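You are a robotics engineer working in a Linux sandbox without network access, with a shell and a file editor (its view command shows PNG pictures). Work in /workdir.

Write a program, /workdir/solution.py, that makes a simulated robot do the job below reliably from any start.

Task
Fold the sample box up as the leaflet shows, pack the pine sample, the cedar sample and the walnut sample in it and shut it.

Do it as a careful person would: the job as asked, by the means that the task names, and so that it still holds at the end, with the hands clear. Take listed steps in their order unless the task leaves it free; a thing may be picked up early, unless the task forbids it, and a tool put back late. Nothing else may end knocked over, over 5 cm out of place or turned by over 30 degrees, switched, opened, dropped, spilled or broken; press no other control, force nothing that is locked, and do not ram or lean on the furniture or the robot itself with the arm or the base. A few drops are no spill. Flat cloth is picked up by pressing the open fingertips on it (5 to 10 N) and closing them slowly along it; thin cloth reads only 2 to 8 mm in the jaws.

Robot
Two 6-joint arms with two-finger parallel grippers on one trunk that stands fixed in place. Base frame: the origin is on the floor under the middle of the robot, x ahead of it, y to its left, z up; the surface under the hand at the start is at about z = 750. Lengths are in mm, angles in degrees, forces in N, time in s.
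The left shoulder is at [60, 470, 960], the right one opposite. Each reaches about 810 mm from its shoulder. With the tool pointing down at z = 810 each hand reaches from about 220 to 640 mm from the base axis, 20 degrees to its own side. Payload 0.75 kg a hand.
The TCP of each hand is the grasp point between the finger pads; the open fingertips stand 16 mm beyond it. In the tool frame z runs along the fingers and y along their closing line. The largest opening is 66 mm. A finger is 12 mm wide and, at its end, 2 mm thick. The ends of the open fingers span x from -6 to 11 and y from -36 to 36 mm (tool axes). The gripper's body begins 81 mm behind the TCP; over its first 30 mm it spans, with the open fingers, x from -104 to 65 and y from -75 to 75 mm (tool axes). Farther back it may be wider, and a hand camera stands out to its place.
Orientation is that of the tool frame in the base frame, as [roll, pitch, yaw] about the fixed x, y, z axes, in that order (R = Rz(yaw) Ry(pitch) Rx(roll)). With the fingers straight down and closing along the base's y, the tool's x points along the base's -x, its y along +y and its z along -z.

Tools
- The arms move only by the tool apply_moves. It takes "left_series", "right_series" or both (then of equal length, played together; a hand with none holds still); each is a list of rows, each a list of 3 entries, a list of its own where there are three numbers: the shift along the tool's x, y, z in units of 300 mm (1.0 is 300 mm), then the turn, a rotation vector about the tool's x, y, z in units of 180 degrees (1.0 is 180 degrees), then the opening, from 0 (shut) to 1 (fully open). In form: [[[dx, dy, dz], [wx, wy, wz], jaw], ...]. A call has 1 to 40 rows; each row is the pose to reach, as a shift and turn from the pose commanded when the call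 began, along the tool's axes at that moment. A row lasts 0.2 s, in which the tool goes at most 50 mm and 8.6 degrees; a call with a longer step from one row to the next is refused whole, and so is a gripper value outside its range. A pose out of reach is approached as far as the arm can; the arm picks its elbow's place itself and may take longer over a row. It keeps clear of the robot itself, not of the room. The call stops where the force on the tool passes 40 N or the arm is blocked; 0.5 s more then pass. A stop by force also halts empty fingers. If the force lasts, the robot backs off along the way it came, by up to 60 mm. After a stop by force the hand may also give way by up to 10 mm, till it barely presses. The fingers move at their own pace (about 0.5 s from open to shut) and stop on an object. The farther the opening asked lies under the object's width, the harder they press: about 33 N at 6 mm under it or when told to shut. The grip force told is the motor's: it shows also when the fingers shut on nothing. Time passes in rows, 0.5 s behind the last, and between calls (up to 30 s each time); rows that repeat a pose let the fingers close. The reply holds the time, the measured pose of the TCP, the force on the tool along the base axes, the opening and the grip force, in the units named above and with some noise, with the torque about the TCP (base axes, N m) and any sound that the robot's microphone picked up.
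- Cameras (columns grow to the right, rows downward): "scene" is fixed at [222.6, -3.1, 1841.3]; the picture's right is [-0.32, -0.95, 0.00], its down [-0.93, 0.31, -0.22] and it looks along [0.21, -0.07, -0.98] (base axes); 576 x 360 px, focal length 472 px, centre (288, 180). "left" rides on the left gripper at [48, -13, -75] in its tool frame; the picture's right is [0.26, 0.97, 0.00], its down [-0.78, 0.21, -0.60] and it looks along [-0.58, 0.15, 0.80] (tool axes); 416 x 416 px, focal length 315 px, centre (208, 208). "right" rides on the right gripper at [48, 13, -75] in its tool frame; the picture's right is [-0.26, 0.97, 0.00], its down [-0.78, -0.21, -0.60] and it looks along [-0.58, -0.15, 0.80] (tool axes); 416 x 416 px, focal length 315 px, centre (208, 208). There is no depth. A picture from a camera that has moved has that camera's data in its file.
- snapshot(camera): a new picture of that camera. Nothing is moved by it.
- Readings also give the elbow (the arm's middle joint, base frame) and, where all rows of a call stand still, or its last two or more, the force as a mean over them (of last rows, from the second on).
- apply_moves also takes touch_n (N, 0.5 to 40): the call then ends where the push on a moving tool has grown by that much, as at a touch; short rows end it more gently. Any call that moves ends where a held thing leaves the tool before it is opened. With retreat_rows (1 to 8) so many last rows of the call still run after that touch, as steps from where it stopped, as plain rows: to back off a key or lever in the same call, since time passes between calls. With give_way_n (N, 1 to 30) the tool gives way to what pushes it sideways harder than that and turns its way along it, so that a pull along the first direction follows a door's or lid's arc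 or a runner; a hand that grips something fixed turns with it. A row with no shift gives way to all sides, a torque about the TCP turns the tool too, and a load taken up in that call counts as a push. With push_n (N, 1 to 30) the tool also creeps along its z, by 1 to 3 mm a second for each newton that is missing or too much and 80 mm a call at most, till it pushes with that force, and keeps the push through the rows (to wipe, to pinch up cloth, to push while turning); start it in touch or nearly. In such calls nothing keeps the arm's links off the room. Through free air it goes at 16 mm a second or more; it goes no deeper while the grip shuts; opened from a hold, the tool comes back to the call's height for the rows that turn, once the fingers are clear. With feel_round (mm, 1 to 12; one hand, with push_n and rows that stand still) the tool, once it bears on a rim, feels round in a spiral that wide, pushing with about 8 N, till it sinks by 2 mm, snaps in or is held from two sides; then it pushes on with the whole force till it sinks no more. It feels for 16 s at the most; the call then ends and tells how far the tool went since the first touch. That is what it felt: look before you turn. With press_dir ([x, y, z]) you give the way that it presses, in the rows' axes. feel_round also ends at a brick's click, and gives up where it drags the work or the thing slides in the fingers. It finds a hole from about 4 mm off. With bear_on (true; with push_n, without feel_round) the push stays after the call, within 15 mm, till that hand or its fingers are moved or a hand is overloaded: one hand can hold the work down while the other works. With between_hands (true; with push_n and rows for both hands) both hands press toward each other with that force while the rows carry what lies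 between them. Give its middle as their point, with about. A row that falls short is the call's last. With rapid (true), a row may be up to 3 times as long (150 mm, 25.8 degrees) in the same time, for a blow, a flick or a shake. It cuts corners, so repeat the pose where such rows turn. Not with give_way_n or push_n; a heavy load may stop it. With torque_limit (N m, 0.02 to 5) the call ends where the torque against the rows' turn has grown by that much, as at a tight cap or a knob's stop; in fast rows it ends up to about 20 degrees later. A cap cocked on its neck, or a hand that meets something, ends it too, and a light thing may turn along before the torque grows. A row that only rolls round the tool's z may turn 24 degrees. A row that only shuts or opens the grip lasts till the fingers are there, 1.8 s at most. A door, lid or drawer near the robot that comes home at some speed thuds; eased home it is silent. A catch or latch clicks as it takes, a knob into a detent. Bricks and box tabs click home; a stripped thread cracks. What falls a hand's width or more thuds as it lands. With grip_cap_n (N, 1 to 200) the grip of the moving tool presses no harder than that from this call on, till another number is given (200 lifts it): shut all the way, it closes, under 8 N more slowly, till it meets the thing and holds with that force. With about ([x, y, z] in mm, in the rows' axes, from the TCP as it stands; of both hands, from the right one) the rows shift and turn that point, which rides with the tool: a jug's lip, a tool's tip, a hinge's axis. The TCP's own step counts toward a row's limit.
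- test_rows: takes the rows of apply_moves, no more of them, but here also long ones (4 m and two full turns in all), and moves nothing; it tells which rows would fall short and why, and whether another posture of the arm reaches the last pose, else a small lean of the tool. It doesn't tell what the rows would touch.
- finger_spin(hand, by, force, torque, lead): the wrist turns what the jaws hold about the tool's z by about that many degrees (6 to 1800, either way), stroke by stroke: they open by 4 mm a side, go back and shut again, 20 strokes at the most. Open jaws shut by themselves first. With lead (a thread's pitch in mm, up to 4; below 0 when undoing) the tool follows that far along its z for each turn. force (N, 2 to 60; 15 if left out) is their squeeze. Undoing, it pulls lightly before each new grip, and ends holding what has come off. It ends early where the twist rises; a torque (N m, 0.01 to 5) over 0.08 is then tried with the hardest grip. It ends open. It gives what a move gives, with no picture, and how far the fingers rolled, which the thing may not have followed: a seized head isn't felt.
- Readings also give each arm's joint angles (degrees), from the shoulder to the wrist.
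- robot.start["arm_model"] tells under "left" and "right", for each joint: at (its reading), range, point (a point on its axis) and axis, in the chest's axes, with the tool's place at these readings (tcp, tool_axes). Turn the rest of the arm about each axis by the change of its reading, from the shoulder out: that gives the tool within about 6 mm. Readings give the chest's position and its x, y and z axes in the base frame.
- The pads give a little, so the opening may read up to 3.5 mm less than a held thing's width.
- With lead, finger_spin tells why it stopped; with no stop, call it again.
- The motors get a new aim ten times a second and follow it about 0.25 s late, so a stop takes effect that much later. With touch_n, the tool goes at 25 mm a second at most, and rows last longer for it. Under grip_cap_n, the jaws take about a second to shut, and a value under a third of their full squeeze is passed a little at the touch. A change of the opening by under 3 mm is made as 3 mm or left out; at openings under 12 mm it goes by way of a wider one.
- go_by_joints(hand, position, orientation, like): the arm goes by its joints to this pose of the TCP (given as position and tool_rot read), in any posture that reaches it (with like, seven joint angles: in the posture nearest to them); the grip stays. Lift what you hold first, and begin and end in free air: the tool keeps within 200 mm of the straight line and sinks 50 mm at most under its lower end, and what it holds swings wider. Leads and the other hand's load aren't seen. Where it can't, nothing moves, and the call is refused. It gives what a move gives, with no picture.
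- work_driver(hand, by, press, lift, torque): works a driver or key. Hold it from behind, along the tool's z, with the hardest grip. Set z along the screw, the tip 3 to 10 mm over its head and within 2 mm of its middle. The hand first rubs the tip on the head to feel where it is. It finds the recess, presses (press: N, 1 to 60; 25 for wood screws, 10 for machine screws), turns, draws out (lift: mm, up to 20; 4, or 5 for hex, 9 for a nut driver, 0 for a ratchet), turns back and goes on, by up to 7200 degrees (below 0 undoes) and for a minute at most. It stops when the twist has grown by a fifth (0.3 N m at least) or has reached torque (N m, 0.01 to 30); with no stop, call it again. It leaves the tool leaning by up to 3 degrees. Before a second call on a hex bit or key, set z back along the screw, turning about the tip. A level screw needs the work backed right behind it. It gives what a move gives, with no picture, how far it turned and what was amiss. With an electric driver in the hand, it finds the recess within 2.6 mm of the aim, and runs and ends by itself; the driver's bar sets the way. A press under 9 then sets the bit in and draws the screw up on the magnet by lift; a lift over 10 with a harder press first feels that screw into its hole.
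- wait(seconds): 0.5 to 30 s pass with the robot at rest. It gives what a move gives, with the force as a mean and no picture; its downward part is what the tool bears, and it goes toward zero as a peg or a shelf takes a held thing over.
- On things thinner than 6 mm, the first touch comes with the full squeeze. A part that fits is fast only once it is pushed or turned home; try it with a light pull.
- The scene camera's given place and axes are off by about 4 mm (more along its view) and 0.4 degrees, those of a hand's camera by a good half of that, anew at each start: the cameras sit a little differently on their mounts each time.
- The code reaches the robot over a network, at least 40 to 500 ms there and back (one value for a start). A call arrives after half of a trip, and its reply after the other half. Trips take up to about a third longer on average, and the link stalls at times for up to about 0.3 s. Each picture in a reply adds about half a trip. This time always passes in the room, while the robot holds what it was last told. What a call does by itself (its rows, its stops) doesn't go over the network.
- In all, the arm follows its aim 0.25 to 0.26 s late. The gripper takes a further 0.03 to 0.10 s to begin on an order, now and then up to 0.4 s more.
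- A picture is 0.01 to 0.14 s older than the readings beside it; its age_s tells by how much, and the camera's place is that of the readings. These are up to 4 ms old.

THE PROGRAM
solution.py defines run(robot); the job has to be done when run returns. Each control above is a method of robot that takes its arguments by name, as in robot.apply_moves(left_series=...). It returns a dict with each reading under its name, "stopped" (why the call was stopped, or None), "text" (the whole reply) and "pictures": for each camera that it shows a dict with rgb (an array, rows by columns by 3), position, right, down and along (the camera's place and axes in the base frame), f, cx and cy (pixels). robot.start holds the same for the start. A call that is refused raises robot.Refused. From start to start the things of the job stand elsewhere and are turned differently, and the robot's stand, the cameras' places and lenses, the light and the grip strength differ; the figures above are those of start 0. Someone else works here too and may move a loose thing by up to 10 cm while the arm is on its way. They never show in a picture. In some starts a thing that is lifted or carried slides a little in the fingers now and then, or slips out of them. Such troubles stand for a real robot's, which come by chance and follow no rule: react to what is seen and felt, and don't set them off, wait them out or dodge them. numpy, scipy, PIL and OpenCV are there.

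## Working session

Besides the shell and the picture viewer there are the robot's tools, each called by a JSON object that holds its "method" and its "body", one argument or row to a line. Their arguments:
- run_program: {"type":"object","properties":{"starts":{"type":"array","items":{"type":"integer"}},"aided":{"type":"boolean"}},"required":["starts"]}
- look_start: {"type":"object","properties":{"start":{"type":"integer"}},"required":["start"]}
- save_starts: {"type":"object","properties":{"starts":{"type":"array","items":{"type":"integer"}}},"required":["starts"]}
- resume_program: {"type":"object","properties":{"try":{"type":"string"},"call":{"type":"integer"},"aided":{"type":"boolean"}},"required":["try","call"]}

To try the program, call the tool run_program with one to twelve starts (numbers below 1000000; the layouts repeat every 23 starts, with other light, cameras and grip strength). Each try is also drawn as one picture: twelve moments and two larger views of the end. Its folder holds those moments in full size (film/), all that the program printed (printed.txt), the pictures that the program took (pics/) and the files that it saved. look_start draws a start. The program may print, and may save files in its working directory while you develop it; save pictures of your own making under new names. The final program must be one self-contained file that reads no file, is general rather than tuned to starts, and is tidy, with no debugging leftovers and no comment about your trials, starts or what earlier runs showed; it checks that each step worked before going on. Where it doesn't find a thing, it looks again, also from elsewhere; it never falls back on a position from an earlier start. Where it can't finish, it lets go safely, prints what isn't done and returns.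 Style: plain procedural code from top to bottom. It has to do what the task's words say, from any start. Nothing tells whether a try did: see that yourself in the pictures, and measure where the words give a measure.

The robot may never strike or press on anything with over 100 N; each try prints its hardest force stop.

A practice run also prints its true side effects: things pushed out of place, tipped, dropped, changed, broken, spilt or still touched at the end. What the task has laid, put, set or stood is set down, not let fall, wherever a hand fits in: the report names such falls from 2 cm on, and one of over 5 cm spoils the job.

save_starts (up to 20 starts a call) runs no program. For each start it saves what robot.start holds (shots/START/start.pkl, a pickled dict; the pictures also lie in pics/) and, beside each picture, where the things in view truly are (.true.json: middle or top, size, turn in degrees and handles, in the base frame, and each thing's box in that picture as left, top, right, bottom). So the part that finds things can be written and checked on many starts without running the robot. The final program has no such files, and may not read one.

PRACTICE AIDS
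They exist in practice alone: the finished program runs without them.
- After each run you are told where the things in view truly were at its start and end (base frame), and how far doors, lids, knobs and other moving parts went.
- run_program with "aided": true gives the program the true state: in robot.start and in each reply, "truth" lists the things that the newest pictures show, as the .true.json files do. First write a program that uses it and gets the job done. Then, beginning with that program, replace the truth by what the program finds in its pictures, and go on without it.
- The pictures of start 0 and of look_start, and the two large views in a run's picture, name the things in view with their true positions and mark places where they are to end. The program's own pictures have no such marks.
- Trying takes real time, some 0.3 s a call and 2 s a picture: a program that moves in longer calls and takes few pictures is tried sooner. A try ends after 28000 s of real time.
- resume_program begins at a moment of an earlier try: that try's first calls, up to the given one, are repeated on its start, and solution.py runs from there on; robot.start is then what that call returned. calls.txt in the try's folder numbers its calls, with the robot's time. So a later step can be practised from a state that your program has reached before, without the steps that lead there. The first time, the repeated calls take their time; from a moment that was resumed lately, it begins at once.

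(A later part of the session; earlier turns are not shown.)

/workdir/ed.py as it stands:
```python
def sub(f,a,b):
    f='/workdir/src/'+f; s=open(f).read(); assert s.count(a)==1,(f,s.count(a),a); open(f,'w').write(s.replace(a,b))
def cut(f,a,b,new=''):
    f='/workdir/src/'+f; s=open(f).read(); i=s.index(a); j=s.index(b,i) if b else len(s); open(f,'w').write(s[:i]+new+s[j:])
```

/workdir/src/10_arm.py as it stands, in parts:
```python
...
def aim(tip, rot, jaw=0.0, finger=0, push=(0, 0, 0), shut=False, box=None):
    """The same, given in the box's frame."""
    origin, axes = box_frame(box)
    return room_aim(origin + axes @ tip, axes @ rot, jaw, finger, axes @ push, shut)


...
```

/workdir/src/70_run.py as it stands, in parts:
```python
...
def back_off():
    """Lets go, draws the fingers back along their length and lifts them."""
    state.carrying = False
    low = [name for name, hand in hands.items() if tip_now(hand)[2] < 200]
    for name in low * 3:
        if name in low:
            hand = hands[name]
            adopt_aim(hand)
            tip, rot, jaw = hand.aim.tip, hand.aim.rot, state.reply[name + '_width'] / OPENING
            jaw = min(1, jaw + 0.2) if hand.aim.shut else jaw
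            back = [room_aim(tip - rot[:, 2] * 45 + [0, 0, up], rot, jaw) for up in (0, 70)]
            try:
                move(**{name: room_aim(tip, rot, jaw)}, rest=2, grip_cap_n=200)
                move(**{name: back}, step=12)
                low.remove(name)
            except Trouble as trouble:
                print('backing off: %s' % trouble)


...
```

```bash
cd /workdir && cat src/40_fold.py src/55_find.py src/dev.py
```

```text
# ---------------------------------------------------------------- folding

def raised(goal, height):
    """The same aim higher up, without its push."""
    return room_aim(goal.tip + [0, 0, height], goal.rot, goal.jaw, goal.finger, shut=goal.shut)


def pause(seconds):
    call('wait', seconds=seconds)


def hold_down(name, spot, force=14, swing=0):
    """Presses the box's floor to the table with a hand's shut fingers; swing turns the hand out of the other's way."""
    rot = lean(-90, 24, swing - 90) if name == 'left' else lean(82, 35, swing + 82)
    goal = aim((*spot, 5), rot, push=(0, 0, -6))
    move(**{name: raised(goal, 95)})
    move(**{name: [raised(goal, 10), goal]}, step=20)
    bear(name, (0, 0, -force))


def bear(name, push):
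    """Makes a hand that is in touch with the box push with this force from where it is."""
    hand = hands[name]
    hand.drag[:] = 0
    adopt_aim(hand)
    move(**{name: room_aim(hand.aim.tip, hand.aim.rot, hand.aim.jaw, 0, box_frame()[1] @ push, hand.aim.shut)})


def let_off(name, height=90):
    """Takes the push off a hand and lifts it straight up from where it is."""
    hand = hands[name]
    adopt_aim(hand)
    move(**{name: [raised(hand.aim, 1), raised(hand.aim, 12), raised(hand.aim, height)]})


def rim_aim(name, crease, outward, rot):
    """For a panel that lies flat: makes aims for the outer finger by its distance out from the crease and height."""
    axes = turn('z', outward)
    finger = 1 if rot[:, 1] @ axes[:, 0] > 0 else -1
    corner = 4.7 * abs(rot[2, 0])

    def at(out, z, push=(0, 0), jaw=1.0):
        return aim([*crease, 0] + axes @ [out, 0, z + corner], rot, jaw, finger, axes @ [push[0], 0, push[1]])

    def where():
        out, _, z = (tip_now(hands[name], finger) - [*crease, 0]) @ axes
        return np.array([out, z - corner])
    return at, where


def prise(name, at, where, length, push, lift, top):
    """Lifts a panel that lies flat by the friction on its edge, so that it stays a little off the table."""
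    def on_edge(angle):
        along, across = ray(angle)
        return at(*(along * length - across * 2), -push * along + across * lift * min(1, angle / 33))

    move(**{name: at(length + 8, 85)})
    move(**{name: [at(length + 8, 10), at(length + 8, 0, (0, -4))]}, step=20)
    move(**{name: [at(length, 0, (-4, -4)), at(length, 0, (-push, -3))]}, step=4, rest=1)
    move(**{name: [on_edge(angle) for angle in np.linspace(5, top, 9)]}, rest=15)
    log('rim', where(), np.hypot(*where()))
    move(**{name: [at(*(ray(top * 0.7)[0] * length), (-4, 0)), at(length + 3, 20), at(length + 9, 12)]}, step=8)


def fold_side(side):
    """Raises the far (1) or near (-1) side and folds it over so far that it springs back to upright."""
    line, tilt = (5, 31) if side == 1 else (-25, 12)
    crease, outward = (86.5 * side, line), 90 - 90 * side
    at, where = rim_aim('left', crease, outward, turn('y', 13 * side) @ lean(-90, tilt, -90))
    over = rim_aim('left', crease, outward, turn('y', 10 * side) @ lean(-90, 33, -90))[0]

    def behind(angle):
        along, across = ray(angle)
        place = [0, 1.5] - across * 1.5 + (along * 51 - ray(76)[0] * 10 if angle < 76 else along * 41)
        push = ray(max(150, 90 + angle))[0] * np.interp(angle, [125, 150], [3, 10])
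        return (at if angle < 85 else over)(*place, push, np.interp(angle, [50, 110], [1, 0.55]))

    move(left=aim((140 * side, 130, 110), lean(-90, tilt - 5, -90), 1))
    hold_down('right', (-40 if side == 1 else 46, line), swing=20 if side == 1 else 0)
    bear('right', (5 * side, 0, -21))
    if folds[SIDES[side] + ' side'] < 14:
        prise('left', at, where, 51, 13, 7, 38)
    else:
        move(left=[at(59, 90), at(59, 12)], step=20)
    move(left=[at(59, 0, (0, -2)), at(49, 0, (-3, -1))], step=6)
    angle = 158
    move(left=[behind(a) for a in np.linspace(16, angle, 18)])
    for _ in range(4):
        out, z = where()
        reached = np.degrees(np.arctan2(z - 1.5, out) + 1.5 / np.hypot(out, z))
        log('angle', angle, reached)
        if reached > 154.5 + 1.5 * side:
            break
        angle += min(158 + 1.5 * side - reached, 8)
        move(left=behind(angle))
    pause(7)
    move(left=[over(-20, 38, jaw=0.55), over(-5, 44, jaw=0.55), over(12, 46, jaw=0.55), at(14, 90, jaw=0.55)], step=12)
    let_off('right')


def side_grip(name, side, jaw=None, z=22, roll=1):
    """A hand's aim for holding a side upright from above. At the near side it is rolled round, to leave room."""
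    toward = -90 * hands[name].sign
    tilt = {('left', 1): 30, ('left', -1): 19, ('right', 1): 35, ('right', -1): 22}[name, side]
    rot = turn('y', 1 if side == 1 else -4) @ lean(toward, tilt, toward * side * roll)
    out = 25 * np.cos(np.radians(folds[SIDES[side] + ' side'])) if jaw else 2
    y = 46 if name == 'left' else -76 if folds[SIDES[side] + ' front ear'] < 30 else -46
    return aim((side * (86.5 + out), y, z), rot, jaw or 0.045, shut=not jaw)


def take_side(name, side):
    """Takes hold of a side and presses the box down by it."""
    if side == -1:
        move(**{name: side_grip(name, side, 0.65, 150, 0)}, swing=8)
    move(**{name: side_grip(name, side, 0.65, 95)}, swing=8)
    move(**{name: side_grip(name, side, 0.65)}, step=20)
    settle(name)
    move(**{name: side_grip(name, side)}, rest=2)
    check_grip(name)
    bear(name, (0, 0, -14))


def check_grip(name):
    if not 0.7 < state.reply[name + '_width'] < 14:
        raise Trouble('the %s hand missed the card' % name)


def leave_side(name, side):
    bear(name, (0, 0, 0))
    move(**{name: side_grip(name, side, 0.5)}, rest=2)
    move(**{name: side_grip(name, side, 0.5, 95)}, step=20)


def fold_ear(side, end):
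    """Holds a side upright, and pushes its back (1) or front (-1) ear in so far that it springs back to square."""
    name, holder = ('left', 'right')[::end]
    wall, ear = SIDES[side] + ' side', '%s %s ear' % (SIDES[side], ENDS[end])
    tilt = {(1, 1): 22, (-1, 1): 7, (1, -1): 32, (-1, -1): 16}[side, end]
    rot = lean(-90 * end, tilt, -90 * end)
    outer = 1 if rot[0, 1] * side > 0 else -1

    def behind(angle, gap):
        rolled = turn('y', side * np.interp(angle, [50, 120], [14, -5])) @ rot
        place = on_panel(ear, (np.interp(angle, [45, 110], [99, 116]) * side, 127 * end, -gap), angle)
        return aim(place, rolled, np.interp(angle, [100, 135], [0.8, 0]), outer)

    take_side(holder, side)
    folds[wall] = 86
    move(**{name: raised(behind(folds[ear], 14), 70)})
    move(**{name: behind(folds[ear], 14)}, step=20)
    move(**{name: [behind(a, np.interp(a, [0, 90], [0, 5])) for a in np.linspace(folds[ear], 158, 15)]})
    pause(7)
    away = [aim(on_panel(ear, (116 * side, 127 * end, -gap), angle), rot) for angle, gap in ((110, 6), (75, 10))]
    move(**{name: [behind(140, 5), *away, raised(away[-1], 60)]}, step=15)
    leave_side(holder, side)


def astride(inside, outside, push=(0, 0)):
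    """The right hand's aim with one fingertip inside the front wall and one outside, each given as (y, z)."""
    span = np.subtract(inside, outside)
    tilt = np.degrees(np.arctan2(span[1], span[0]))
    rot = turn('x', tilt) @ lean(0, np.interp(tilt, [0, 20], [13, 0]), 0)
    return aim((0, *inside), rot, min(1, np.hypot(*span) / OPENING), 1, (0, *push))


def raise_front():
    """Takes the inner wall by its faces, and lifts the front wall by it."""
    at, where = rim_aim('right', (0, -146), -90, lean(90, 16, 0))
    hold_down('left', (0, 68))
    bear('left', (0, -4, -20))
    prise('right', at, where, 52, 10, 5, 60)

    def under(wall, bend, jaw, lift=0, shut=False):
        place = on_panel('inner wall', (0, -165, 0), {'front wall': wall, 'inner wall': bend / 2})
        push = lift * np.array([0, *ray(90 - wall)[0]])
        return aim(place, lean(90, max(15, 90 - wall - bend), 0), jaw, -1, push, shut)

    rot = lean(90, 35, 0)
    move(right=[aim((0, -210, 7), rot, 0.7, -1), aim((0, -170, 8), rot, 0.7, -1), under(0, 55, 0.7)], step=10)
    move(right=under(0, 55, 0.3))
    move(right=under(0, 55, 0.045, shut=True), rest=2)
    check_grip('right')
    move(right=[under(a, min(55, 75 - a), 0.045, 4, True) for a in range(5, 46, 5)])
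    move(right=under(45, 30, 0.6, 2), rest=1)
    move(right=[under(a, 30, 1, 2) for a in (55, 65, 75)] + [under(86, 30, 1, 1), under(88, 55, 1, 1)], step=8)
    pause(5)
    move(right=[under(70, 40, 1)] + [aim((0, -135, z), lean(90, 15, 0), 1, -1) for z in (75, 125)], step=15)
    let_off('left')


def roll_front():
    """Rolls the inner wall over the ears and draws it in against them."""
    rot = lean(90, 25, 0)
    if folds['inner wall'] < 35:
        move(right=[aim((0, y, z), rot, 1, 1) for y, z in ((-172, 125), (-172, 70))])
        move(right=[aim((0, y, z), rot, 1, 1, (0, 1, -1))
                    for y, z in ((-138, 62), (-118, 69), (-100, 74), (-86, 75), (-74, 72))], step=8)
        move(right=[aim((0, y, z), rot, 1, 1, (0, 0, -3)) for y, z in ((-67, 64), (-63, 54))], step=6)
        move(right=astride((-61, 44), (-104, 24), (0, -4)), step=6)
    else:
        move(right=[astride((-130, 150), (-175, 102)), astride((-112, 95), (-157, 47))])
        move(right=[astride((-88, 76), (-131, 26)), astride((-54, 74), (-97, 24), (2, 0)),
                    astride((-50, 58), (-96, 22), (2, -2)), astride((-57, 42), (-96, 21), (0, -3))], step=8)
    move(right=[astride((-63, 31), (-97, 20), (-1, -5)), astride((-66, 18), (-97, 18), (0, -3)),
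                astride((-63, 9), (-99, 14), (0, -1))], step=5, rest=1)
    move(right=[astride((-72, 10), (-97, 13)), astride((-80, 11), (-95, 13))], step=4, rest=1)


def lock_front():
    """Rolls the front wall over, draws the tabs into their slots with a light pinch, and presses them home."""
    def pinch(z, force=0):
        return aim((0, -88, z), lean(0, 13, 0), 0.14, 0, (0, 0, -force), True)

    hold_down('left', (0, 74), 20)
    roll_front()
    move(right=pinch(16), rest=2)
    move(right=pinch(16), rest=5, grip_cap_n=8)
    move(right=[pinch(14, 8), pinch(11, 10)], step=2, rest=2)
    log('clicks', state.clicks)
    let_off('left', 75)
    move(right=astride((-74, 14), (-102, 14)), rest=2, grip_cap_n=200)
    move(right=[astride((-60, 40), (-112, 34)), astride((-60, 100), (-120, 80))], step=15)
    press_home(-84, 21)


def press_home(y, force):
    """Presses on the box's top near its front: on the rolled wall, or on the lid behind it."""
    top = aim((0, y, 54), lean(0, 15, 90), push=(0, 0, -4))
    move(right=[raised(top, 60), raised(top, 12)], swing=8)
    settle('right')
    move(right=top, step=4)
    bear('right', (0, 0, -force))
    pause(7)
    let_off('right', 50)


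# ---------------------------------------------------------------- pictures of the samples

def samples_in(view, height, frame=None):
    """The rows of three holes that a view shows at this height; a row that a label begins is a sample's top.

    The height is taken from the table, or from the plane of a frame that is given in the box's frame.
    """
    xs, ys = (np.arange(-120, 120.0),) * 2 if frame else (np.arange(200, 740.0), np.arange(-520, 220.0))
    grid = np.stack([*np.meshgrid(xs, ys), np.full((len(ys), len(xs)), height)], -1)
    if frame:
        pixels = project(view, camera_of(view), frame[0] + grid @ frame[1].T)
    else:
        pixels = project(view, camera_of(view, (0, 0, 0)), grid)
    top = np.log(cv2.remap(np.float32(view.rgb), np.float32(pixels), None, cv2.INTER_LINEAR) + 1)
    light = cv2.GaussianBlur(top.mean(2), (0, 0), 1.5)
    ring = np.uint8(np.abs(np.hypot(*np.meshgrid(*[np.arange(-9, 10)] * 2)) - 8.5) < 0.5)
    depth = cv2.erode(light, ring) - light
    centred = cv2.GaussianBlur(np.maximum(depth, 0), (0, 0), 2)
    holes = np.argwhere((centred == cv2.dilate(centred, np.ones((9, 9)))) & (depth > 0.1))[:, ::-1].astype(float)
    found = []
    for first in holes:
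        for last in holes[np.abs(np.linalg.norm(holes - first, axis=1) - 39) < 8]:
            if np.linalg.norm(holes - (first + last) / 2, axis=1).min() > 2.2:
                continue
            along = (last - first) / 38

            def colours(lengthwise, across):
                spots = np.array([first + along * (u + 3) + along[::-1] * [-v, v] for u in lengthwise for v in across])
                return np.array([sample(top[..., k], spots) for k in range(3)]).T

            grain = colours(range(-6, 40, 3), (-13, -10, 10, 13))
            wood = np.median(grain, axis=0)
            label = np.median(colours(range(-42, -19, 3), range(-10, 11, 5)), axis=0) - wood
            border = np.median(colours(range(-46, -19, 3), (-16.5, 16.5)), axis=0) - wood
            hole = np.sum(1 - np.exp(colours(range(10, 23), range(-6, 7))[:, 0] - wood[0]))
            even = np.percentile(np.abs(grain - wood).max(1), 80) < 0.35
            white = label[0] > -0.4 and label[2] - label[0] > max(0.15, 2 * abs(border[2] - border[0]) - 0.1)
            cedar = label[1] - 2 * label[0] + hole / 130 > 0.3      # redder and lighter than walnut, with wider holes
            found.append(SimpleNamespace(
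                place=first + 3 * along + [xs[0], ys[0]], yaw=np.degrees(np.arctan2(along[1], along[0])), perch=None,
                scale=np.linalg.norm(along), feat=(label, wood, hole, border, grain, [0]),  # dev
                wood='pine' if label[1] - label[0] < 0.18 else 'cedar' if cedar else 'walnut', labelled=even and white))
    return found


def samples_on_wall(view):
    """The samples that lean or rest on the front wall; perch is their middle in the box's frame."""
    found = []
    for pitch, edge, lowest, highest in ((-40, -83, 0, 48), (40, -93, -48, 0), (0, -88, -8, 8)):
        origin, axes = np.array([0, edge, 53.0]), turn('x', pitch)
        for piece in samples_in(view, 26, (origin, axes)):
            if lowest < piece.place[1] < highest and abs(piece.place[0]) < 75:
                piece.perch = origin + axes @ [*piece.place, 13]
                found.append(piece)
    return found


def find_sample(wood):
    """Looks for a sample in the last views of the box, and then from one viewpoint after another."""
    x, y, _ = state.box
    spots = [((490, -270), 20), ((380, -270), 20), ((x, y - 20), 80), ((500, -160), 40), ((520, -380), 0),
             ((350, -380), 0), ((330, -150), 60), ((600, -260), 0), ((x, y - 130), 0)]
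    seen = [piece for view in state.views for piece in samples_on_wall(view) if not state.wall_clear]
    seen += [piece for view in state.views[::-1] for piece in samples_in(view, 27.5)]
    while True:
        log('seen', [(p.wood, p.place, p.perch) for p in seen if p.labelled])
        for piece in seen:
            if piece.labelled and piece.wood == wood:
                return piece
        if not spots:
            raise Trouble('the %s sample was not found' % wood)
        target, heading = spots.pop(0)
        move(right=view_aim('right', target, 380, lean(0, 0, heading)), step=40, swing=8)
        seen = samples_in(take_view('right'), 27.5)


def in_box_frame(piece):
    """A sample's middle in the box's frame, and how far its corners reach from there along x and y."""
    origin, axes = box_frame()
    along, across = np.abs(ray(piece.yaw - state.box[2]))
    return (piece.place - origin[:2]) @ axes[:2, :2], 50 * along + 19 * across


def see_close(piece, height):
    """The sample that lies or hangs about where the given one should, under the right hand's camera."""
    for seen in samples_in(take_view('right'), height):
        if np.linalg.norm(seen.place - piece.place) < 40 and np.cos(np.radians(seen.yaw - piece.yaw)) > 0.8:
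            return seen
    raise Trouble('the %s sample is not where it should be' % piece.wood)

import pickle, os
np.set_printoptions(suppress=True,precision=1,linewidth=200)
state.calls=0; state.verbose=True
import sys,traceback
def log(*a):
    with open('log.txt','a') as f: print(*a,file=f)
def trace(rows):
    r=state.reply
    extra=[l[:150] for l in r['text'].split('\n') if not l.startswith(('t:','left_','right_','chest','left joints','right joints','stops so'))]
    o,ax=box_frame(); fr=sys._getframe(1)
    while fr.f_code.co_name in('send','move','travel'): fr=fr.f_back
    out='#%d %.0fs %s'%(state.calls,r['t'],fr.f_code.co_name)
    for n,h in hands.items():
        F=np.array(r[n+'_force'])@ax
        if n not in rows and np.linalg.norm(h.aim.push)<1: continue
        t=tip_now(h,h.aim.finger)
        out+=' | %s%s %s e%s F%s %.0f w%.1f/%.0f'%(n[0],'' if n in rows else '*',t.round().astype(int),t-(h.aim.tip-o)@ax,F.round().astype(int),np.linalg.norm(F),r[n+'_width'],r[n+'_finger_force'])
    for n in rows:
        q=np.array(r[n+'_joint angles'])[JOINTS]; L=np.degrees(hands[n].limits); m=np.minimum(q-L[:,0],L[:,1]-q)
        if (m+[0,5.5,0,0,2,0]).min()<9: extra.append('NEAR LIMIT %s %s'%(n,q))
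        if np.linalg.norm(r[n+'_force'])>34: extra.append('HIGH FORCE')
    out=re.sub(' +',' ',out).replace('[ ','[')
    log(out,*extra)
    if state.verbose or [l for l in extra if 'left the tool' not in l and 'click' not in l]: print(out,*extra)
def guarded(f):
    try: f()
    except Exception as e: print('FAILED',state.calls,[x.name for x in traceback.extract_tb(e.__traceback__)][1:],repr(e)[:120])
SHOTS=[];RECS=[];SCENE=False
class Wrap:
    def __init__(s,r): s.r=r; s.Refused=r.Refused; s.start=r.start
    def __getattr__(s,k):
        def f(**kw):
            state.calls+=1; r=getattr(s.r,k)(**kw)
            if k=='snapshot': SHOTS.append((kw['camera'],r['pictures'][kw['camera']],{k:v for k,v in state.reply.items() if k.startswith(('left_','right_'))},r.get('truth')))
            return r
        return f
def things(r):
    t=r.get('truth',[]); t=t['things'] if isinstance(t,dict) else t
    T={x['name'].replace('sample box ',''):x for x in t}
    if 'sample box' in T and not('back wall' in T and 'lid' in T):
        b=T['sample box'];S=state.__dict__.setdefault('seen',{});ob=[]
        for k,p in(('lid',(0,229.3,1.5)),('flap',(0,336.5,1.5)),('far wing',(101.7,233,1.5)),('near wing',(-101.7,233,1.5))):
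            if NAMES[k] in T: ob.append((k,p,(np.array(T[NAMES[k]]['centre'])-b['centre'])@turn('z',b['yaw'])+[0,0,1.5],T[NAMES[k]]))
        def ms(x):
            a={'back wall':x[0],'lid':x[1]};r=[(x[0]-S.get('back wall',0))*.01,(x[1]-S.get('lid',0))*.01]
            for k,p,c,t in ob:
                r+=list((on_panel(k,p,{**a,k:t['now']})-c)[1:])
                if 'wing' in k: r+=[30*((np.degrees(np.arctan2(*(np.array(t['axis'])@turn('z',b['yaw']))[:0:-1]))-x[0]-x[1]+90)%180-90)]
            for i,k in enumerate(a):
                if k in T: r.append(50*(x[i]-T[k]['now']))
            return r
        if ob:
            x=least_squares(ms,[S.get('back wall',0),S.get('lid',0)]).x
            T.setdefault('back wall',{'now':round(x[0],1)});T.setdefault('lid',{'now':round(x[1],1)})
    state.__dict__.setdefault('seen',{}).update({k:v['now'] for k,v in T.items() if 'now' in v})
    return T
def truth(*cams):
    T={}
    for c in cams or('scene',): T.update(things(state.robot.snapshot(camera=c)))
    b=T.get('sample box',{})
    new={''.join(w[0] for w in k.split()):round(v['now']) for k,v in T.items() if 'now' in v}
    old=state.__dict__.setdefault('told',{})
    ch={k:v for k,v in sorted(new.items()) if abs(v-old.get(k,0))>=2}; old.update(ch)
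    print('  T',*[int(c) for c in b.get('centre',[])],b.get('yaw'),b.get('tilt'),' '.join('%s=%d'%kv for kv in ch.items()))
    return T
def save(tag,quiet=False):
    pickle.dump(({k:v for k,v in vars(state).items() if k not in('robot','reply')}|{'folds':folds},hands),open('state_%s.pkl'%tag,'wb'))
    if not quiet: print('SAVED',tag,'call',state.calls)
def begin(robot):
    state.robot=Wrap(robot); state.reply=robot.start
    if SAVED:
        s,h=pickle.loads(SAVED); vars(state).update(s); hands.update(h); state.verbose=True; folds.update({k:v for k,v in s.get('folds',{}).items() if k in folds})
        for x in hands.values(): vars(x.aim).setdefault('shut',False); vars(x).setdefault('in_step',False)
        if 'left_position' not in state.reply: state.reply=state.robot.wait(seconds=.5)
    else:
        for n in('left','right'): hands[n]=make_hand(n,robot.start); adopt_pose(hands[n])
NAMES={k:k.replace('far','right').replace('near','left').replace('wing','lid wing').replace('flap','lid flap') for k in PANELS}
def true_folds(*cams):
    T={}
    for c in cams or('scene',): T.update(things(state.robot.snapshot(camera=c)))
    return {k:state.seen[v] for k,v in NAMES.items() if v in state.seen}
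def true_box():
    b=things(state.robot.snapshot(camera='scene'))['sample box']; return np.array([*b['centre'][:2],b['yaw']])
def anchor(): state.anchor=state.box-true_box()
def cheat():
    state.box=true_box()+state.anchor; folds.update(true_folds())
def keep(tag,*names):
    vs=[take_view(n) for n in names]; T=true_folds('scene',*names)
    pickle.dump((vs,state.box,true_box()+state.anchor,{**folds,**T},hands),open('view_%s.pkl'%tag,'wb'))
def front(tag=''):
    T={}
    for c in('scene','left','right'): T.update(things(state.robot.r.snapshot(camera=c))); state.calls+=1
    f={k:T[v]['now'] for k,v in NAMES.items() if v in T}; b=T.get('sample box')
    a={k:f.get(k,np.nan) for k in('front wall','wall top','inner wall')}
    print('  ',tag,state.calls,*a.values(),'ears',f.get('near front ear'),f.get('far front ear'),'sides',f.get('near side'),f.get('far side'),'tab',on_panel('inner wall',(0,-201,1.5),a)[1:] if np.isfinite(list(a.values())).all() else '','moved',np.array([*b['centre'][:2],b['yaw']])+state.anchor-state.box if b else '')
def where(panel,flat):
    T=things(state.robot.snapshot(camera='scene'))
    if NAMES[panel] in T:
        o,ax=box_frame(); print('  model-truth',panel,on_panel(panel,flat)-(T[NAMES[panel]]['centre']+np.array([*state.anchor[:2],0])-o)@ax)
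def resync(*ns):
    for n in ns: adopt_aim(hands[n]); travel(n,raised(hands[n].aim,1))
def true_samples():
    T={}
    for c in('scene','right'): T.update(things(state.robot.snapshot(camera=c)))
    return {k.split()[0]:np.array([*v['centre'][:2],v['yaw']])+state.anchor*[1,1,0] for k,v in T.items() if k.endswith(' sample')}
ab=lambda k:''.join(w[0] for w in k.split())
def record(tag,share=None):
    T={}
    if SCENE and tag not in('close','held','found') and 'truth' in state.robot.start: T.update(things(state.robot.r.snapshot(camera='scene'))); state.calls+=1
    for c,p,r,t in SHOTS: T.update(things({'truth':t or []}))
    f={k:T[v]['now'] for k,v in NAMES.items() if v in T}
    b=T.get('sample box'); tb=None if b is None else np.array([*b['centre'][:2],b['yaw']])
    S={k.split()[0]:np.array([*v['centre'],v['yaw'],v['tilt']]) for k,v in T.items() if k.endswith(' sample')}
    state.__dict__.setdefault('samples',{}).update(S)
    if tb is not None and tag=='look' and not hasattr(state,'anchor'): state.anchor=state.box-tb
    RECS.append(dict(tag=tag,step=getattr(state,'step',''),call=state.calls,shots=[s[:3] for s in SHOTS],est=(state.box.copy(),dict(folds)),share=share,box=tb,folds=f,samples=S,anchor=getattr(state,'anchor',None),arms={n:(h.offset,h.mount) for n,h in hands.items()}))
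    SHOTS.clear(); pickle.dump(RECS,open('recs.pkl','wb'))
    if tag!='look': return
    old=state.__dict__.setdefault('told',{})
    if 'wall top' in f and 'inner wall' in f: f={**f,'inner wall':(f['wall top']+f['inner wall'])/2}
    ch=[k for k,v in folds.items() if abs(v-old.get(k,0))>=3 or abs(v-f.get(k,v))>5]; old.update({k:folds[k] for k in ch})
    e='' if tb is None or np.all(np.abs(state.box-state.anchor-tb)<[3,3,1.2]) else 'e%s'%(state.box-state.anchor-tb).round()
    line='%d %s %.2f %d,%d,%.0f %s '%(state.calls,ab(getattr(state,'step','')),share,*state.box,e)+' '.join('%s=%d%s'%(ab(k),round(folds[k]),'(%d)'%round(f[k]) if abs(folds[k]-f.get(k,folds[k]))>3 else '') for k in ch)
    log('==',line); (share<.8 or state.verbose) and print(line); save(str(state.calls),True)
run_all=run
def run(robot):
    begin(robot); state.verbose=False; guarded(job)
```

```bash
cd /workdir && cat src/25_track.py | sed -n 150,306p; cat src/50_lid.py; cat tmp/shut.py; cat mk.py fin.py
```

```text
    return area


def scan_folds(views, choices):
    """Sets the folds to the one of the choices that fits the pictures best."""
    scores = [np.dot(agreement(views, {**folds, **choice}), [-0.4, 1]) + 0.08 * card_covered(views, {**folds, **choice})
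              for choice in choices]
    folds.update(choices[np.argmax(scores)])


def scan_place(views, panels, span, turns, cell):
    """Moves the box's place to where the given panels fit the pictures best."""
    box = pose_box(folds)
    chosen = np.isin(EDGES.panel, [list(SHAPES).index(panel) for panel in panels]) & (EDGES.hinge == 0)
    steps = np.arange(-span, span + 1, cell)
    shifts = np.stack(np.meshgrid(steps, steps, [0]), -1).reshape(-1, 1, 3)
    scores = np.zeros((len(turns), len(shifts)))
    for view in views:
        camera = camera_of(view)
        edges = edges_in_view(view, camera, box)
        face, index = [part[::2] for part in np.nonzero(edges.seen & chosen)]
        maps = np.array([cv2.GaussianBlur(cv2.dilate(m, np.ones((3, 3))), (0, 0), cell / 2) for m in view.edge])
        maps = (maps - np.array([cv2.blur(m, (25, 25)) for m in maps])) * view.free
        for score, yaw in zip(scores, turns):
            pixels = project(view, camera, edges.points[face, index] @ turn('z', yaw).T + shifts)
            column, row = np.clip(pixels + 0.5, 0, len(view.free) - 1).astype(int).T
            direction = (edges.direction[index] - round(yaw / 180 * DIRECTIONS)) % DIRECTIONS
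            score += edges.weight[index] @ maps[direction[:, None], row, column]
    best, shift = np.unravel_index(scores.argmax(), scores.shape)
    state.box = state.box + [*(box_frame()[1] @ shifts[shift, 0])[:2], turns[best]]


def match_edges(view, box, reach, chosen):
    """Edge points of the model, and for each the pixel and the normal of the picture's edge that lies by it."""
    edges = edges_in_view(view, view.camera, box)
    index = np.nonzero(edges.seen.any(0) & chosen)[0]
    steps = np.arange(-reach, reach + 0.01, 0.25)
    pixels = edges.pixels[:, index, None] + edges.across[index, None] * steps[:, None]
    strength = read_maps(view.strength, edges.direction[index, None], pixels)
    strength = (np.sqrt(strength) * edges.seen[:, index, None]).sum(0) / edges.seen[:, index].sum(0)[:, None]
    peak = strength.argmax(1)
    good = (strength.max(1) > 0.13) & (peak > 0) & (peak < len(steps) - 1)
    index = index[good]
    return index, edges.pixels[0, index] + edges.across[index] * steps[peak[good], None], edges.across[index]


def fit_box(views, shown, panels, reaches):
    """Fits the panels' folds, and a small correction of each camera's pose, to the edges of those shown."""
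    chosen = np.isin(EDGES.panel, [list(SHAPES).index(panel) for panel in shown])
    start = np.array([folds[panel] for panel in panels])

    def apply(x):
        folds.update(zip(panels, start + x[6 * len(views):]))
        for view, change in zip(views, x[:6 * len(views)].reshape(-1, 6)):
            place, axes = camera_of(view)
            twist = spin(change[3:] / 300)
            view.camera = twist @ place + change[:3], twist @ axes
        return pose_box(folds)

    def misses(x):
        box = apply(x)
        return np.concatenate([((project(view, view.camera, box.point[index]) - pixels) * across).sum(1)
                               for view, (index, pixels, across) in zip(views, matches)] + [x * stiffness])

    stiffness = np.r_[[0.1, 0.1, 0.5, 0.5, 0.5, 0.1] * len(views), [0.15] * len(panels)]
    x = np.r_[np.concatenate([view.change for view in views]), start * 0]
    for reach in reaches:
        box = apply(x)
        matches = [match_edges(view, box, reach, chosen) for view in views]
        x = least_squares(misses, x, loss='cauchy', f_scale=reach / 3, diff_step=1e-4, max_nfev=8).x
    apply(x)
    for view, change in zip(views, x[:6 * len(views)].reshape(-1, 6)):
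        view.change = change


def share_seen(views, panels=None):
    """The share of the panels' edges that is found in the pictures."""
    length, met = agreement(views, folds, panels)
    return met / (length + 30)


def adopt_place(views):
    """Moves the box's place by what the cameras' corrections have in common."""
    change = np.mean([view.change for view in views], axis=0)
    state.box = state.box - [*(box_frame()[1] @ change[:3])[:2], np.degrees(change[5] / 300)]
    for view in views:
        view.change = view.change - change * [1, 1, 0, 0, 0, 1]
        place, axes = camera_of(view)
        twist = spin(view.change[3:] / 300)
        view.camera = twist @ place + view.change[:3], twist @ axes


def spread(choices):
    """All combinations of the folds that are listed for each panel."""
    return [dict(zip(choices, angles)) for angles in itertools.product(*choices.values())]


def track_box(views, guesses, span, turns):
    """Finds the box's place and folds in the pictures. Each guess lists folds that the last step may have left."""
    changed = {panel for guess in guesses for panel in guess[0]}

    def moved(panel):
        return panel != 'floor' and (panel in changed or moved(PANELS[panel][0]))

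    steady = [panel for panel in SHAPES if not moved(panel)]
    scan_place(views, steady, span, turns, 2 if span < 40 else 4)
    for view in views:
        view.camera, view.change = camera_of(view), np.zeros(6)
    fit_box(views, steady, [], (5, 3))
    for guess in guesses:
        scan_folds(views, guess)
    loose = [panel for panel in folds if (panel in changed or abs(folds[panel]) > 5) and panel not in state.fixed]
    for panel in loose:
        scan_folds(views, spread({panel: folds[panel] + np.arange(-16, 17, 2)}))
    fit_box(views, list(SHAPES), loose, (4, 3, 2))
    adopt_place(views)
    return share_seen(views)


def view_poses(shift):
    """Aims from which both hands' cameras see the box between the fingers."""
    box = np.clip(state.box, [370, 0, -12], [420, 96, 5])
    roll = turn('y', 7 - shift / 5)
    if state.fixed:
        left = aim((-50 - shift, 300, 370), roll @ lean(-80, -8, -80), 1, box=box)
    else:
        left = aim((5 - shift, 215, 280), roll @ lean(-90, -3, -90), 1, box=box)
    return dict(left=left, right=aim((5 - shift, -200, 270), roll @ lean(90, 8, 90), 1, box=box))


def look(*guesses):
    """Brings the box's place and folds up to date. Where it is not as expected, searches widely and looks again."""
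    place, angles = state.box.copy(), dict(folds)
    for name in hands:
        unwind(name)
    for shift, needed in ((0, 0.82), (0, 0.72), (40, 0.72), (80, 0.72)):
        move(**view_poses(shift), step=40, swing=8)
        for name, hand in hands.items():
            if not hand.in_step:
                travel(name, hand.aim)
        views = [take_view(name) for name in hands]
        for view in views:
            add_edge_maps(view)
        share = track_box(views, guesses, 20, range(-6, 7))
        record('look', share)
        if share > needed:
            state.views = views
            return
        state.box = place
        folds.update(angles)
        wide = track_box(views, guesses, 130, range(-39, 40, 3))
        log('wide', wide, state.box)
        if wide > 0.6:
            place = state.box
        state.box = place
        folds.update(angles)
    raise Trouble('the box was not found')


def front_grip(tip=0, jaw=None, box=None, height=0, press=10):
    """The right hand's aim for holding the front wall, with the box tipped forward about that wall's foot."""
    tipped, foot = turn('x', tip), np.array([0, -93, 0])
    return aim(foot + tipped @ [0, 5, 20 + height], tipped @ turn('x', height / 8) @ lean(0, 12, 0), jaw or 0.12, 0,
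               (0, 0, 0 if jaw else -press), not jaw, box)


def take_front():
    """Takes hold of the front wall with the right hand."""
    move(right=front_grip(jaw=0.5, height=50))
    move(right=front_grip(jaw=0.5), step=20)
    settle('right')
    move(right=front_grip(), rest=2)
    check_grip('right')


def leave_front():
    move(right=front_grip(press=0))
    move(right=front_grip(jaw=0.5), rest=2)
    move(right=front_grip(jaw=0.5, height=50))


def raise_lid():
    """Tips the box forward, gets a finger under the lid and pushes it up with the back wall."""
    rot = lean(-90, 45, -90)

    def behind(angle, radius=245):
        return aim((0, *([91.5, 4] + ray(angle)[0] * radius)), rot)

    def over(angle):
        return aim(on_panel('lid', (0, 295, -2), {'back wall': 90, 'lid': angle}), rot)

    take_front()
    move(left=[aim((0, 375, 60), rot), aim((0, 375, 7), rot)])
    move(right=[front_grip(a) for a in (4, 8)], rest=2)
    move(left=[behind(1), behind(8)], step=12)
    move(left=[behind(a) for a in (14, 20)], right=[front_grip(4), front_grip()])
    move(left=[behind(a) for a in range(28, 85, 8)] + [over(a) for a in range(5, 41, 5)])
    pause(5)
    move(left=[over(a) for a in (30, 20, 10)] + [behind(a) for a in range(84, 45, -8)] + [behind(45, 300)])
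    move(left=behind(60, 380))
    leave_front()


def wing_grip(side, angle, rise, slant, jaw=None, back=0):
    """The left hand's aim for holding the far (1) or near (-1) wing by its faces, from the lid's free end."""
    wing = 'far wing' if side == 1 else 'near wing'
    angles = {**folds, wing: angle, 'back wall': folds['back wall'] + rise}
    z = -np.array([side * np.sin(np.radians(slant)), np.cos(np.radians(slant)), 0])
    x = np.cross(z, [0, 0, 1])
    rot = panel_frame(wing, angles)[1] @ np.array([x, np.cross(z, x), z]).T
    return aim(on_panel(wing, [side * 116.6, 272 + back, 1.5], angles), rot, jaw or 0.045, shut=not jaw)


def fold_wing(side):
    """Takes a wing by its faces and twists it in so far that it springs back to square."""
    rise = (58 if side == 1 else 50) - folds['back wall'] - folds['lid']
    now = folds[SIDES[side] + ' wing']

    def grip(angle, jaw=None, back=0):
        return wing_grip(side, angle, rise * (angle - now) / (150 - now), 30 if side == 1 else 27, jaw, back)

    take_front()
    move(left=[raised(grip(max(45, now), 0.6, 130), 30), grip(max(45, now), 0.6, 110), grip(now, 0.6, 50)])
    move(left=grip(now, 0.6), step=15)
    settle('left')
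    move(left=grip(now), rest=2)
    check_grip('left')
    move(left=[grip(a) for a in np.linspace(now, 155, 20)[1:]])
    pause(6)
    move(left=[grip(135), grip(110)])
    move(left=grip(100, 0.5), rest=2)
    move(left=grip(95, 0.5, 50), step=15)
    move(left=grip(70, 0.5, 130))
    leave_front()


def fold_flap():
    """Takes the flap by its faces and folds it to square; it is to stay springy, since that holds the lid shut."""
    def grip(angle, low, jaw=None, back=0):
        wall, lid = folds['back wall'] * (1 - low) + 8 * low, folds['lid'] * (1 - low) + 6 * low
        return aim(on_panel('flap', (0, 330 + back, 1.5), {'back wall': wall, 'lid': lid, 'flap': angle}),
                   lean(-90, 90 - wall - lid - angle, 0), jaw or 0.045, 0, shut=not jaw)

    now = max(0, folds['flap'])
    take_front()
    move(left=[raised(grip(max(20, now), 0, 0.7, 90), 30), grip(max(10, now), 0, 0.7, 80), grip(now, 0, 0.7, 45)])
    move(left=grip(now, 0, 0.7), step=15)
    move(left=grip(now, 0), rest=2)
    check_grip('left')
    move(left=[grip(now + (108 - now) * share, share) for share in np.linspace(0, 1, 10)])
    pause(6)
    move(left=[grip(a, (108 - a) / -48 + 1) for a in (92, 76, 60)])
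    move(left=grip(60, 0, 0.7), rest=2)
    move(left=grip(60, 0, 0.7, 70))
    leave_front()
    press_home(-84, 21)


def shift_box(new):
    """Takes the box by its front wall and draws it to a new place."""
    take_front()
    move(right=[front_grip(press=1), front_grip(box=new, press=1)], step=12, swing=3)
    move(right=front_grip(box=new))
    state.box = np.array(new, float)
    leave_front()
PROBES=[]
def probe(tag):
    v=take_view('right'); T=things(state.robot.snapshot(camera='scene')); PROBES.append((tag,v,state.box,dict(folds),{k:x.get('now') for k,x in T.items()},SHOTS[-2][1]['rgb'])); pickle.dump((PROBES,hands),open('probes.pkl','wb'))
def job():
    state.verbose=False
    if 'truth' in state.robot.start: pass
    for n in hands: adopt_pose(hands[n]); travel(n,view_poses(0)[n])
    real=move
    def spy(**k):
        real(**k); T=things(state.robot.snapshot(camera='scene')); g=lambda k:T.get(k,{}).get('now')
        y,z=tip_now(hands['left'],-1)[1:]-[91.5,52.6]
        if not g('lid flap') or not g('back wall'): T.update(things(state.robot.snapshot(camera='right')))
        if g('lid') and g('lid')>50 and g('lid flap') and z<60:
            a={'back wall':g('back wall'),'lid':g('lid'),'flap':g('lid flap')}
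            print('est %.0f true %.0f %.0f %.0f'%(np.degrees(np.arctan2(-y,z)),*a.values()),'tip',on_panel('flap',(0,358.5,0),a)[1:].round(),'r',tip_now(hands['right'])[1:].round(),'Fl %.0f'%np.linalg.norm(state.reply['left_force']))
    globals()['move']=spy
    shut_box()
    globals()['move']=real
import sys,glob,pickle
s=''.join(open(f).read() for f in sorted(glob.glob('src/[0-9]*.py')))+open('src/dev.py').read()
saved=None
if len(sys.argv)>1:
    st,h=pickle.load(open(sys.argv[1],'rb'))
    if len(sys.argv)<3: st['views']=[]
    saved=pickle.dumps((st,h))
s+='SAVED=%r\n'%saved+open('body.py').read()
open('solution.py','w').write(s);compile(s,'solution.py','exec')
import glob,re
s=''.join(open(f).read() for f in sorted(glob.glob('src/[0-9]*.py')))
s=''.join(l for l in s.splitlines(True) if not re.match(r'\s*(log|trace|record)\(',l) and '# dev' not in l)
compile(s,'solution.py','exec'); open('solution.py','w').write(s)
for i,l in enumerate(s.split('\n'),1):
    if len(l)>124: print('long',i,len(l))
for n in re.findall(r'^def (\w+)',s,re.M)+re.findall(r'^([A-Z_]+) =',s,re.M):
    if len(re.findall(r'\b%s\b'%n,s))<2: print('unused',n)
print(s.count('\n'),'lines')
```

```bash
cd /workdir && python3 - <<'E'
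from ed import *
sub('70_run.py',"jaw = min(1, jaw + 0.2) if hand.aim.shut else jaw","jaw = min(1, jaw + 0.2 * hand.aim.shut)")
E
cp tmp/shut.py body.py; python3 mk.py runs/092_start518/state_399.pkl; ls runs | tail -15; ls runs/093_start510 | head -50
```

```text
092_start513
092_start514
092_start515
092_start516
092_start517
092_start518
093_start510
093_start513
093_start518
095_start518
096_start518
097_start518
098_start518
099_start518
100_start518
calls.txt
film
film.png
log.txt
pics
printed.txt
recs.pkl
solution.py
state_115.pkl
state_133.pkl
state_152.pkl
state_169.pkl
state_190.pkl
state_219.pkl
state_237.pkl
state_249.pkl
state_271.pkl
state_282.pkl
state_302.pkl
state_313.pkl
state_32.pkl
state_336.pkl
state_355.pkl
state_373.pkl
state_399.pkl
state_40.pkl
state_417.pkl
state_48.pkl
state_56.pkl
state_76.pkl
state_95.pkl
```

{"method": "resume_program", "body": {
  "try": "092_start518",
  "call": 399,
  "aided": true
}}

```text
start 518: the program ran to its end; ended at 848 s after 40 calls; force stops 0; side effects: none; picture: runs/101_start518/film.png
truly, at the start (base frame, mm): sample box middle [386.0, -4.0, 751.0], turned 5.0 degrees; pine sample middle [354.0, -311.0, 763.0], turned -85.0 degrees; sample box inside top [386.0, -2.0, 753.0], turned 5.0 degrees; cedar sample middle [454.0, -314.0, 763.0], turned -83.0 degrees; walnut sample middle [572.0, -326.0, 763.0], turned -118.0 degrees; sample box left side middle [274.0, -14.0, 751.0], turned to -0.0 degrees (shut 90.0, open 0.0); sample box front wall middle [396.0, -121.0, 751.0], turned to -0.0 degrees (shut 90.0, open 0.0); sample box left front ear middle [285.0, -131.0, 751.0], turned to -0.0 degrees (shut 90.0, open 0.0); sample box back wall middle [375.0, 113.0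, 751.0], turned to -0.0 degrees (shut 90.0, open 0.0); sample box wall top middle [399.0, -150.0, 751.0], turned to -0.0 degrees (shut 90.0, open 0.0); sample box right side middle [497.0, 6.0, 751.0], turned to 0.0 degrees (shut 90.0, open 0.0); sample box left back ear middle [264.0, 102.0, 751.0], turned to 0.0 degrees (shut 90.0, open 0.0); sample box inner wall middle [401.0, -178.0, 751.0], turned to 0.0 degrees (shut 90.0, open 0.0); sample box right front ear middle [508.0, -111.0, 751.0], turned to -0.0 degrees (shut 90.0, open 0.0); sample box right back ear middle [487.0, 122.0, 751.0], turned to 0.0 degrees (shut 90.0, open 0.0); sample box lid middle [365.0, 224.0, 751.0], turned to 0.0 degrees (shut 90.0, open 0.0)
truly, at the end (base frame, mm): sample box wall top middle [390.0, -51.0, 803.0], turned to 89.9 degrees (shut 90.0, open 0.0); sample box lid flap middle [390.0, -43.0, 782.0], turned to 86.1 degrees (shut 90.0, open 0.0); sample box front wall middle [390.0, -54.0, 777.0], turned to 89.5 degrees (shut 90.0, open 0.0); sample box inner wall middle [390.0, -48.0, 777.0], turned to 90.6 degrees (shut 90.0, open 0.0); sample box lid middle [391.0, 45.0, 803.0], turned to 92.3 degrees (shut 90.0, open 0.0); sample box left lid wing middle [308.0, 42.0, 783.0], turned to 88.3 degrees (shut 90.0, open 0.0); sample box right side middle [477.0, 37.0, 777.0], turned to 90.1 degrees (shut 90.0, open 0.0); sample box left side middle [304.0, 38.0, 777.0], turned to 90.2 degrees (shut 90.0, open 0.0); sample box back wall middle [392.0, 130.0, 777.0], turned to 87.5 degrees (shut 90.0, open 0.0)
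truly, parts that move: sample box left side turns from 90 (shut) to 0 (open) degrees: -0 at the start, -0 to 90.2 on the way, 90.2 at the end; sample box front wall turns from 90 (shut) to 0 (open) degrees: -0 at the start, -0 to 89.6 on the way, 89.5 at the end; sample box left front ear turns from 90 (shut) to 0 (open) degrees: -0 at the start, -0 to -0 on the way, -0 at the end; sample box back wall turns from 90 (shut) to 0 (open) degrees: -0 at the start, -0 to 90.6 on the way, 87.5 at the end; sample box wall top turns from 90 (shut) to 0 (open) degrees: -0 at the start, -0 to 89.9 on the way, 89.9 at the end; sample box right side turns from 90 (shut) to 0 (open) degrees: 0 at the start, 0 to 90.1 on the way, 90.1 at the end; sample box left back ear turns from 90 (shut) to 0 (open) degrees: 0 at the start, 0 to 94.3 on the way, 89.5 at the end; sample box inner wall turns from 90 (shut) to 0 (open) degrees: 0 at the start, 0 to 90.8 on the way, 90.6 at the end
est 66 true 91 66 58 tip [-104.   99.] r [-94.  24.] Fl 10
est 67 true 91 66 58 tip [-104.   98.] r [-97. 118.] Fl 9
est 67 true 90 67 105 tip [-75.  78.] r [-73.  97.] Fl 8
est 67 true 90 67 114 tip [-69.  78.] r [-70.  96.] Fl 7
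est 71 true 90 71 116 tip [-69.  67.] r [-71.  78.] Fl 10
est 77 true 90 76 116 tip [-69.  53.] r [-74.  69.] Fl 14
est 80 true 90 79 115 tip [-70.  42.] r [-77.  61.] Fl 13
est 82 true 90 80 96 tip [-84.  38.] r [-110.   88.] Fl 10
est 86 true 87 92 86 tip [-84.  11.] r [-75.  57.] Fl 11
est 83 true 87 92 86 tip [-84.  11.] r [-75.  57.] Fl 11
```

```bash
cd /workdir && python3 mk.py runs/093_start510/state_399.pkl; ls runs/093_start513 | grep state_4
```

```text
state_40.pkl
state_403.pkl
state_421.pkl
state_48.pkl
```

{"method": "resume_program", "body": {
  "try": "093_start510",
  "call": 399,
  "aided": true
}}

```text
start 510: the program ran to its end; ended at 874 s after 41 calls; force stops 0; side effects: none; picture: runs/102_start510/film.png
truly, at the start (base frame, mm): sample box middle [420.0, -1.0, 751.0], turned 13.0 degrees; pine sample middle [338.0, -283.0, 763.0], turned -108.0 degrees; sample box inside top [419.0, 1.0, 753.0], turned 13.0 degrees; cedar sample middle [428.0, -296.0, 763.0], turned -67.0 degrees; walnut sample middle [570.0, -284.0, 763.0], turned -88.0 degrees; sample box left back ear middle [285.0, 89.0, 751.0], turned to 0.0 degrees (shut 90.0, open 0.0); sample box back wall middle [394.0, 114.0, 751.0], turned to -0.0 degrees (shut 90.0, open 0.0); sample box left side middle [310.0, -25.0, 751.0], turned to 0.0 degrees (shut 90.0, open 0.0); sample box right back ear middle [504.0, 137.0, 751.0], turned to 0.0 degrees (shut 90.0, open 0.0); sample box lid middle [370.0, 223.0, 751.0], turned to 0.0 degrees (shut 90.0, open 0.0); sample box right side middle [529.0, 24.0, 751.0], turned to 0.0 degrees (shut 90.0, open 0.0); sample box left lid wing middle [270.0, 204.0, 751.0], turned to 0.0 degrees (shut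 90.0, open 0.0); sample box front wall middle [445.0, -115.0, 751.0], turned to -0.0 degrees (shut 90.0, open 0.0); sample box left front ear middle [336.0, -140.0, 751.0], turned to -0.0 degrees (shut 90.0, open 0.0); sample box wall top middle [451.0, -144.0, 751.0], turned to -0.0 degrees (shut 90.0, open 0.0); sample box inner wall middle [458.0, -171.0, 751.0], turned to 0.0 degrees (shut 90.0, open 0.0)
truly, at the end (base frame, mm): sample box wall top middle [398.0, -47.0, 803.0], turned to 88.5 degrees (shut 90.0, open 0.0); sample box front wall middle [398.0, -50.0, 777.0], turned to 89.5 degrees (shut 90.0, open 0.0); sample box inner wall middle [398.0, -44.0, 778.0], turned to 91.8 degrees (shut 90.0, open 0.0); sample box lid flap middle [398.0, -39.0, 779.0], turned to 85.3 degrees (shut 90.0, open 0.0); sample box lid middle [397.0, 49.0, 801.0], turned to 93.2 degrees (shut 90.0, open 0.0); sample box right lid wing middle [480.0, 46.0, 781.0], turned to 88.7 degrees (shut 90.0, open 0.0); sample box right side middle [484.0, 42.0, 777.0], turned to 89.9 degrees (shut 90.0, open 0.0); sample box left lid wing middle [315.0, 45.0, 781.0], turned to 88.4 degrees (shut 90.0, open 0.0); sample box left side middle [311.0, 41.0, 777.0], turned to 89.9 degrees (shut 90.0, open 0.0); sample box back wall middle [397.0, 134.0, 777.0], turned to 87.5 degrees (shut 90.0, open 0.0); leaflet middle [771.0, 5.0, 883.0], turned -88.0 degrees
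truly, parts that move: sample box left back ear turns from 90 (shut) to 0 (open) degrees: 0 at the start, -78.8 to 161.5 on the way, 89.5 at the end; sample box back wall turns from 90 (shut) to 0 (open) degrees: -0 at the start, -0.5 to 90.6 on the way, 87.5 at the end; sample box left side turns from 90 (shut) to 0 (open) degrees: 0 at the start, 0 to 161.1 on the way, 89.9 at the end; sample box right back ear turns from 90 (shut) to 0 (open) degrees: 0 at the start, -78.1 to 158.6 on the way, 89.5 at the end; sample box lid turns from 90 (shut) to 0 (open) degrees: 0 at the start, -1.1 to 93.2 on the way, 93.2 at the end; sample box right side turns from 90 (shut) to 0 (open) degrees: 0 at the start, 0 to 160.8 on the way, 89.9 at the end; sample box left lid wing turns from 90 (shut) to 0 (open) degrees: 0 at the start, -0.2 to 151.5 on the way, 88.4 at the end; sample box front wall turns from 90 (shut) to 0 (open) degrees: -0 at the start, -0.1 to 90.6 on the way, 89.5 at the end
est 66 true 91 67 59 tip [-104.   95.] r [-95.  26.] Fl 8
est 66 true 91 67 59 tip [-105.   94.] r [-96. 119.] Fl 7
est 66 true 86 74 89 tip [-84.  75.] r [-73. 100.] Fl 8
est 66 true 86 74 98 tip [-78.  73.] r [-72.  98.] Fl 8
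est 66 true 85 74 102 tip [-74.  72.] r [-70.  99.] Fl 9
est 72 true 86 78 102 tip [-76.  56.] r [-74.  79.] Fl 12
est 77 true 87 83 104 tip [-75.  42.] r [-75.  67.] Fl 13
est 82 true 87 87 91 tip [-84.  29.] r [-76.  63.] Fl 14
est 83 true 87 87 91 tip [-84.  29.] r [-107.   87.] Fl 10
est 86 true 88 93 85 tip [-84.   8.] r [-74.  56.] Fl 12
est 84 true 88 93 85 tip [-84.   8.] r [-73.  56.] Fl 12
```

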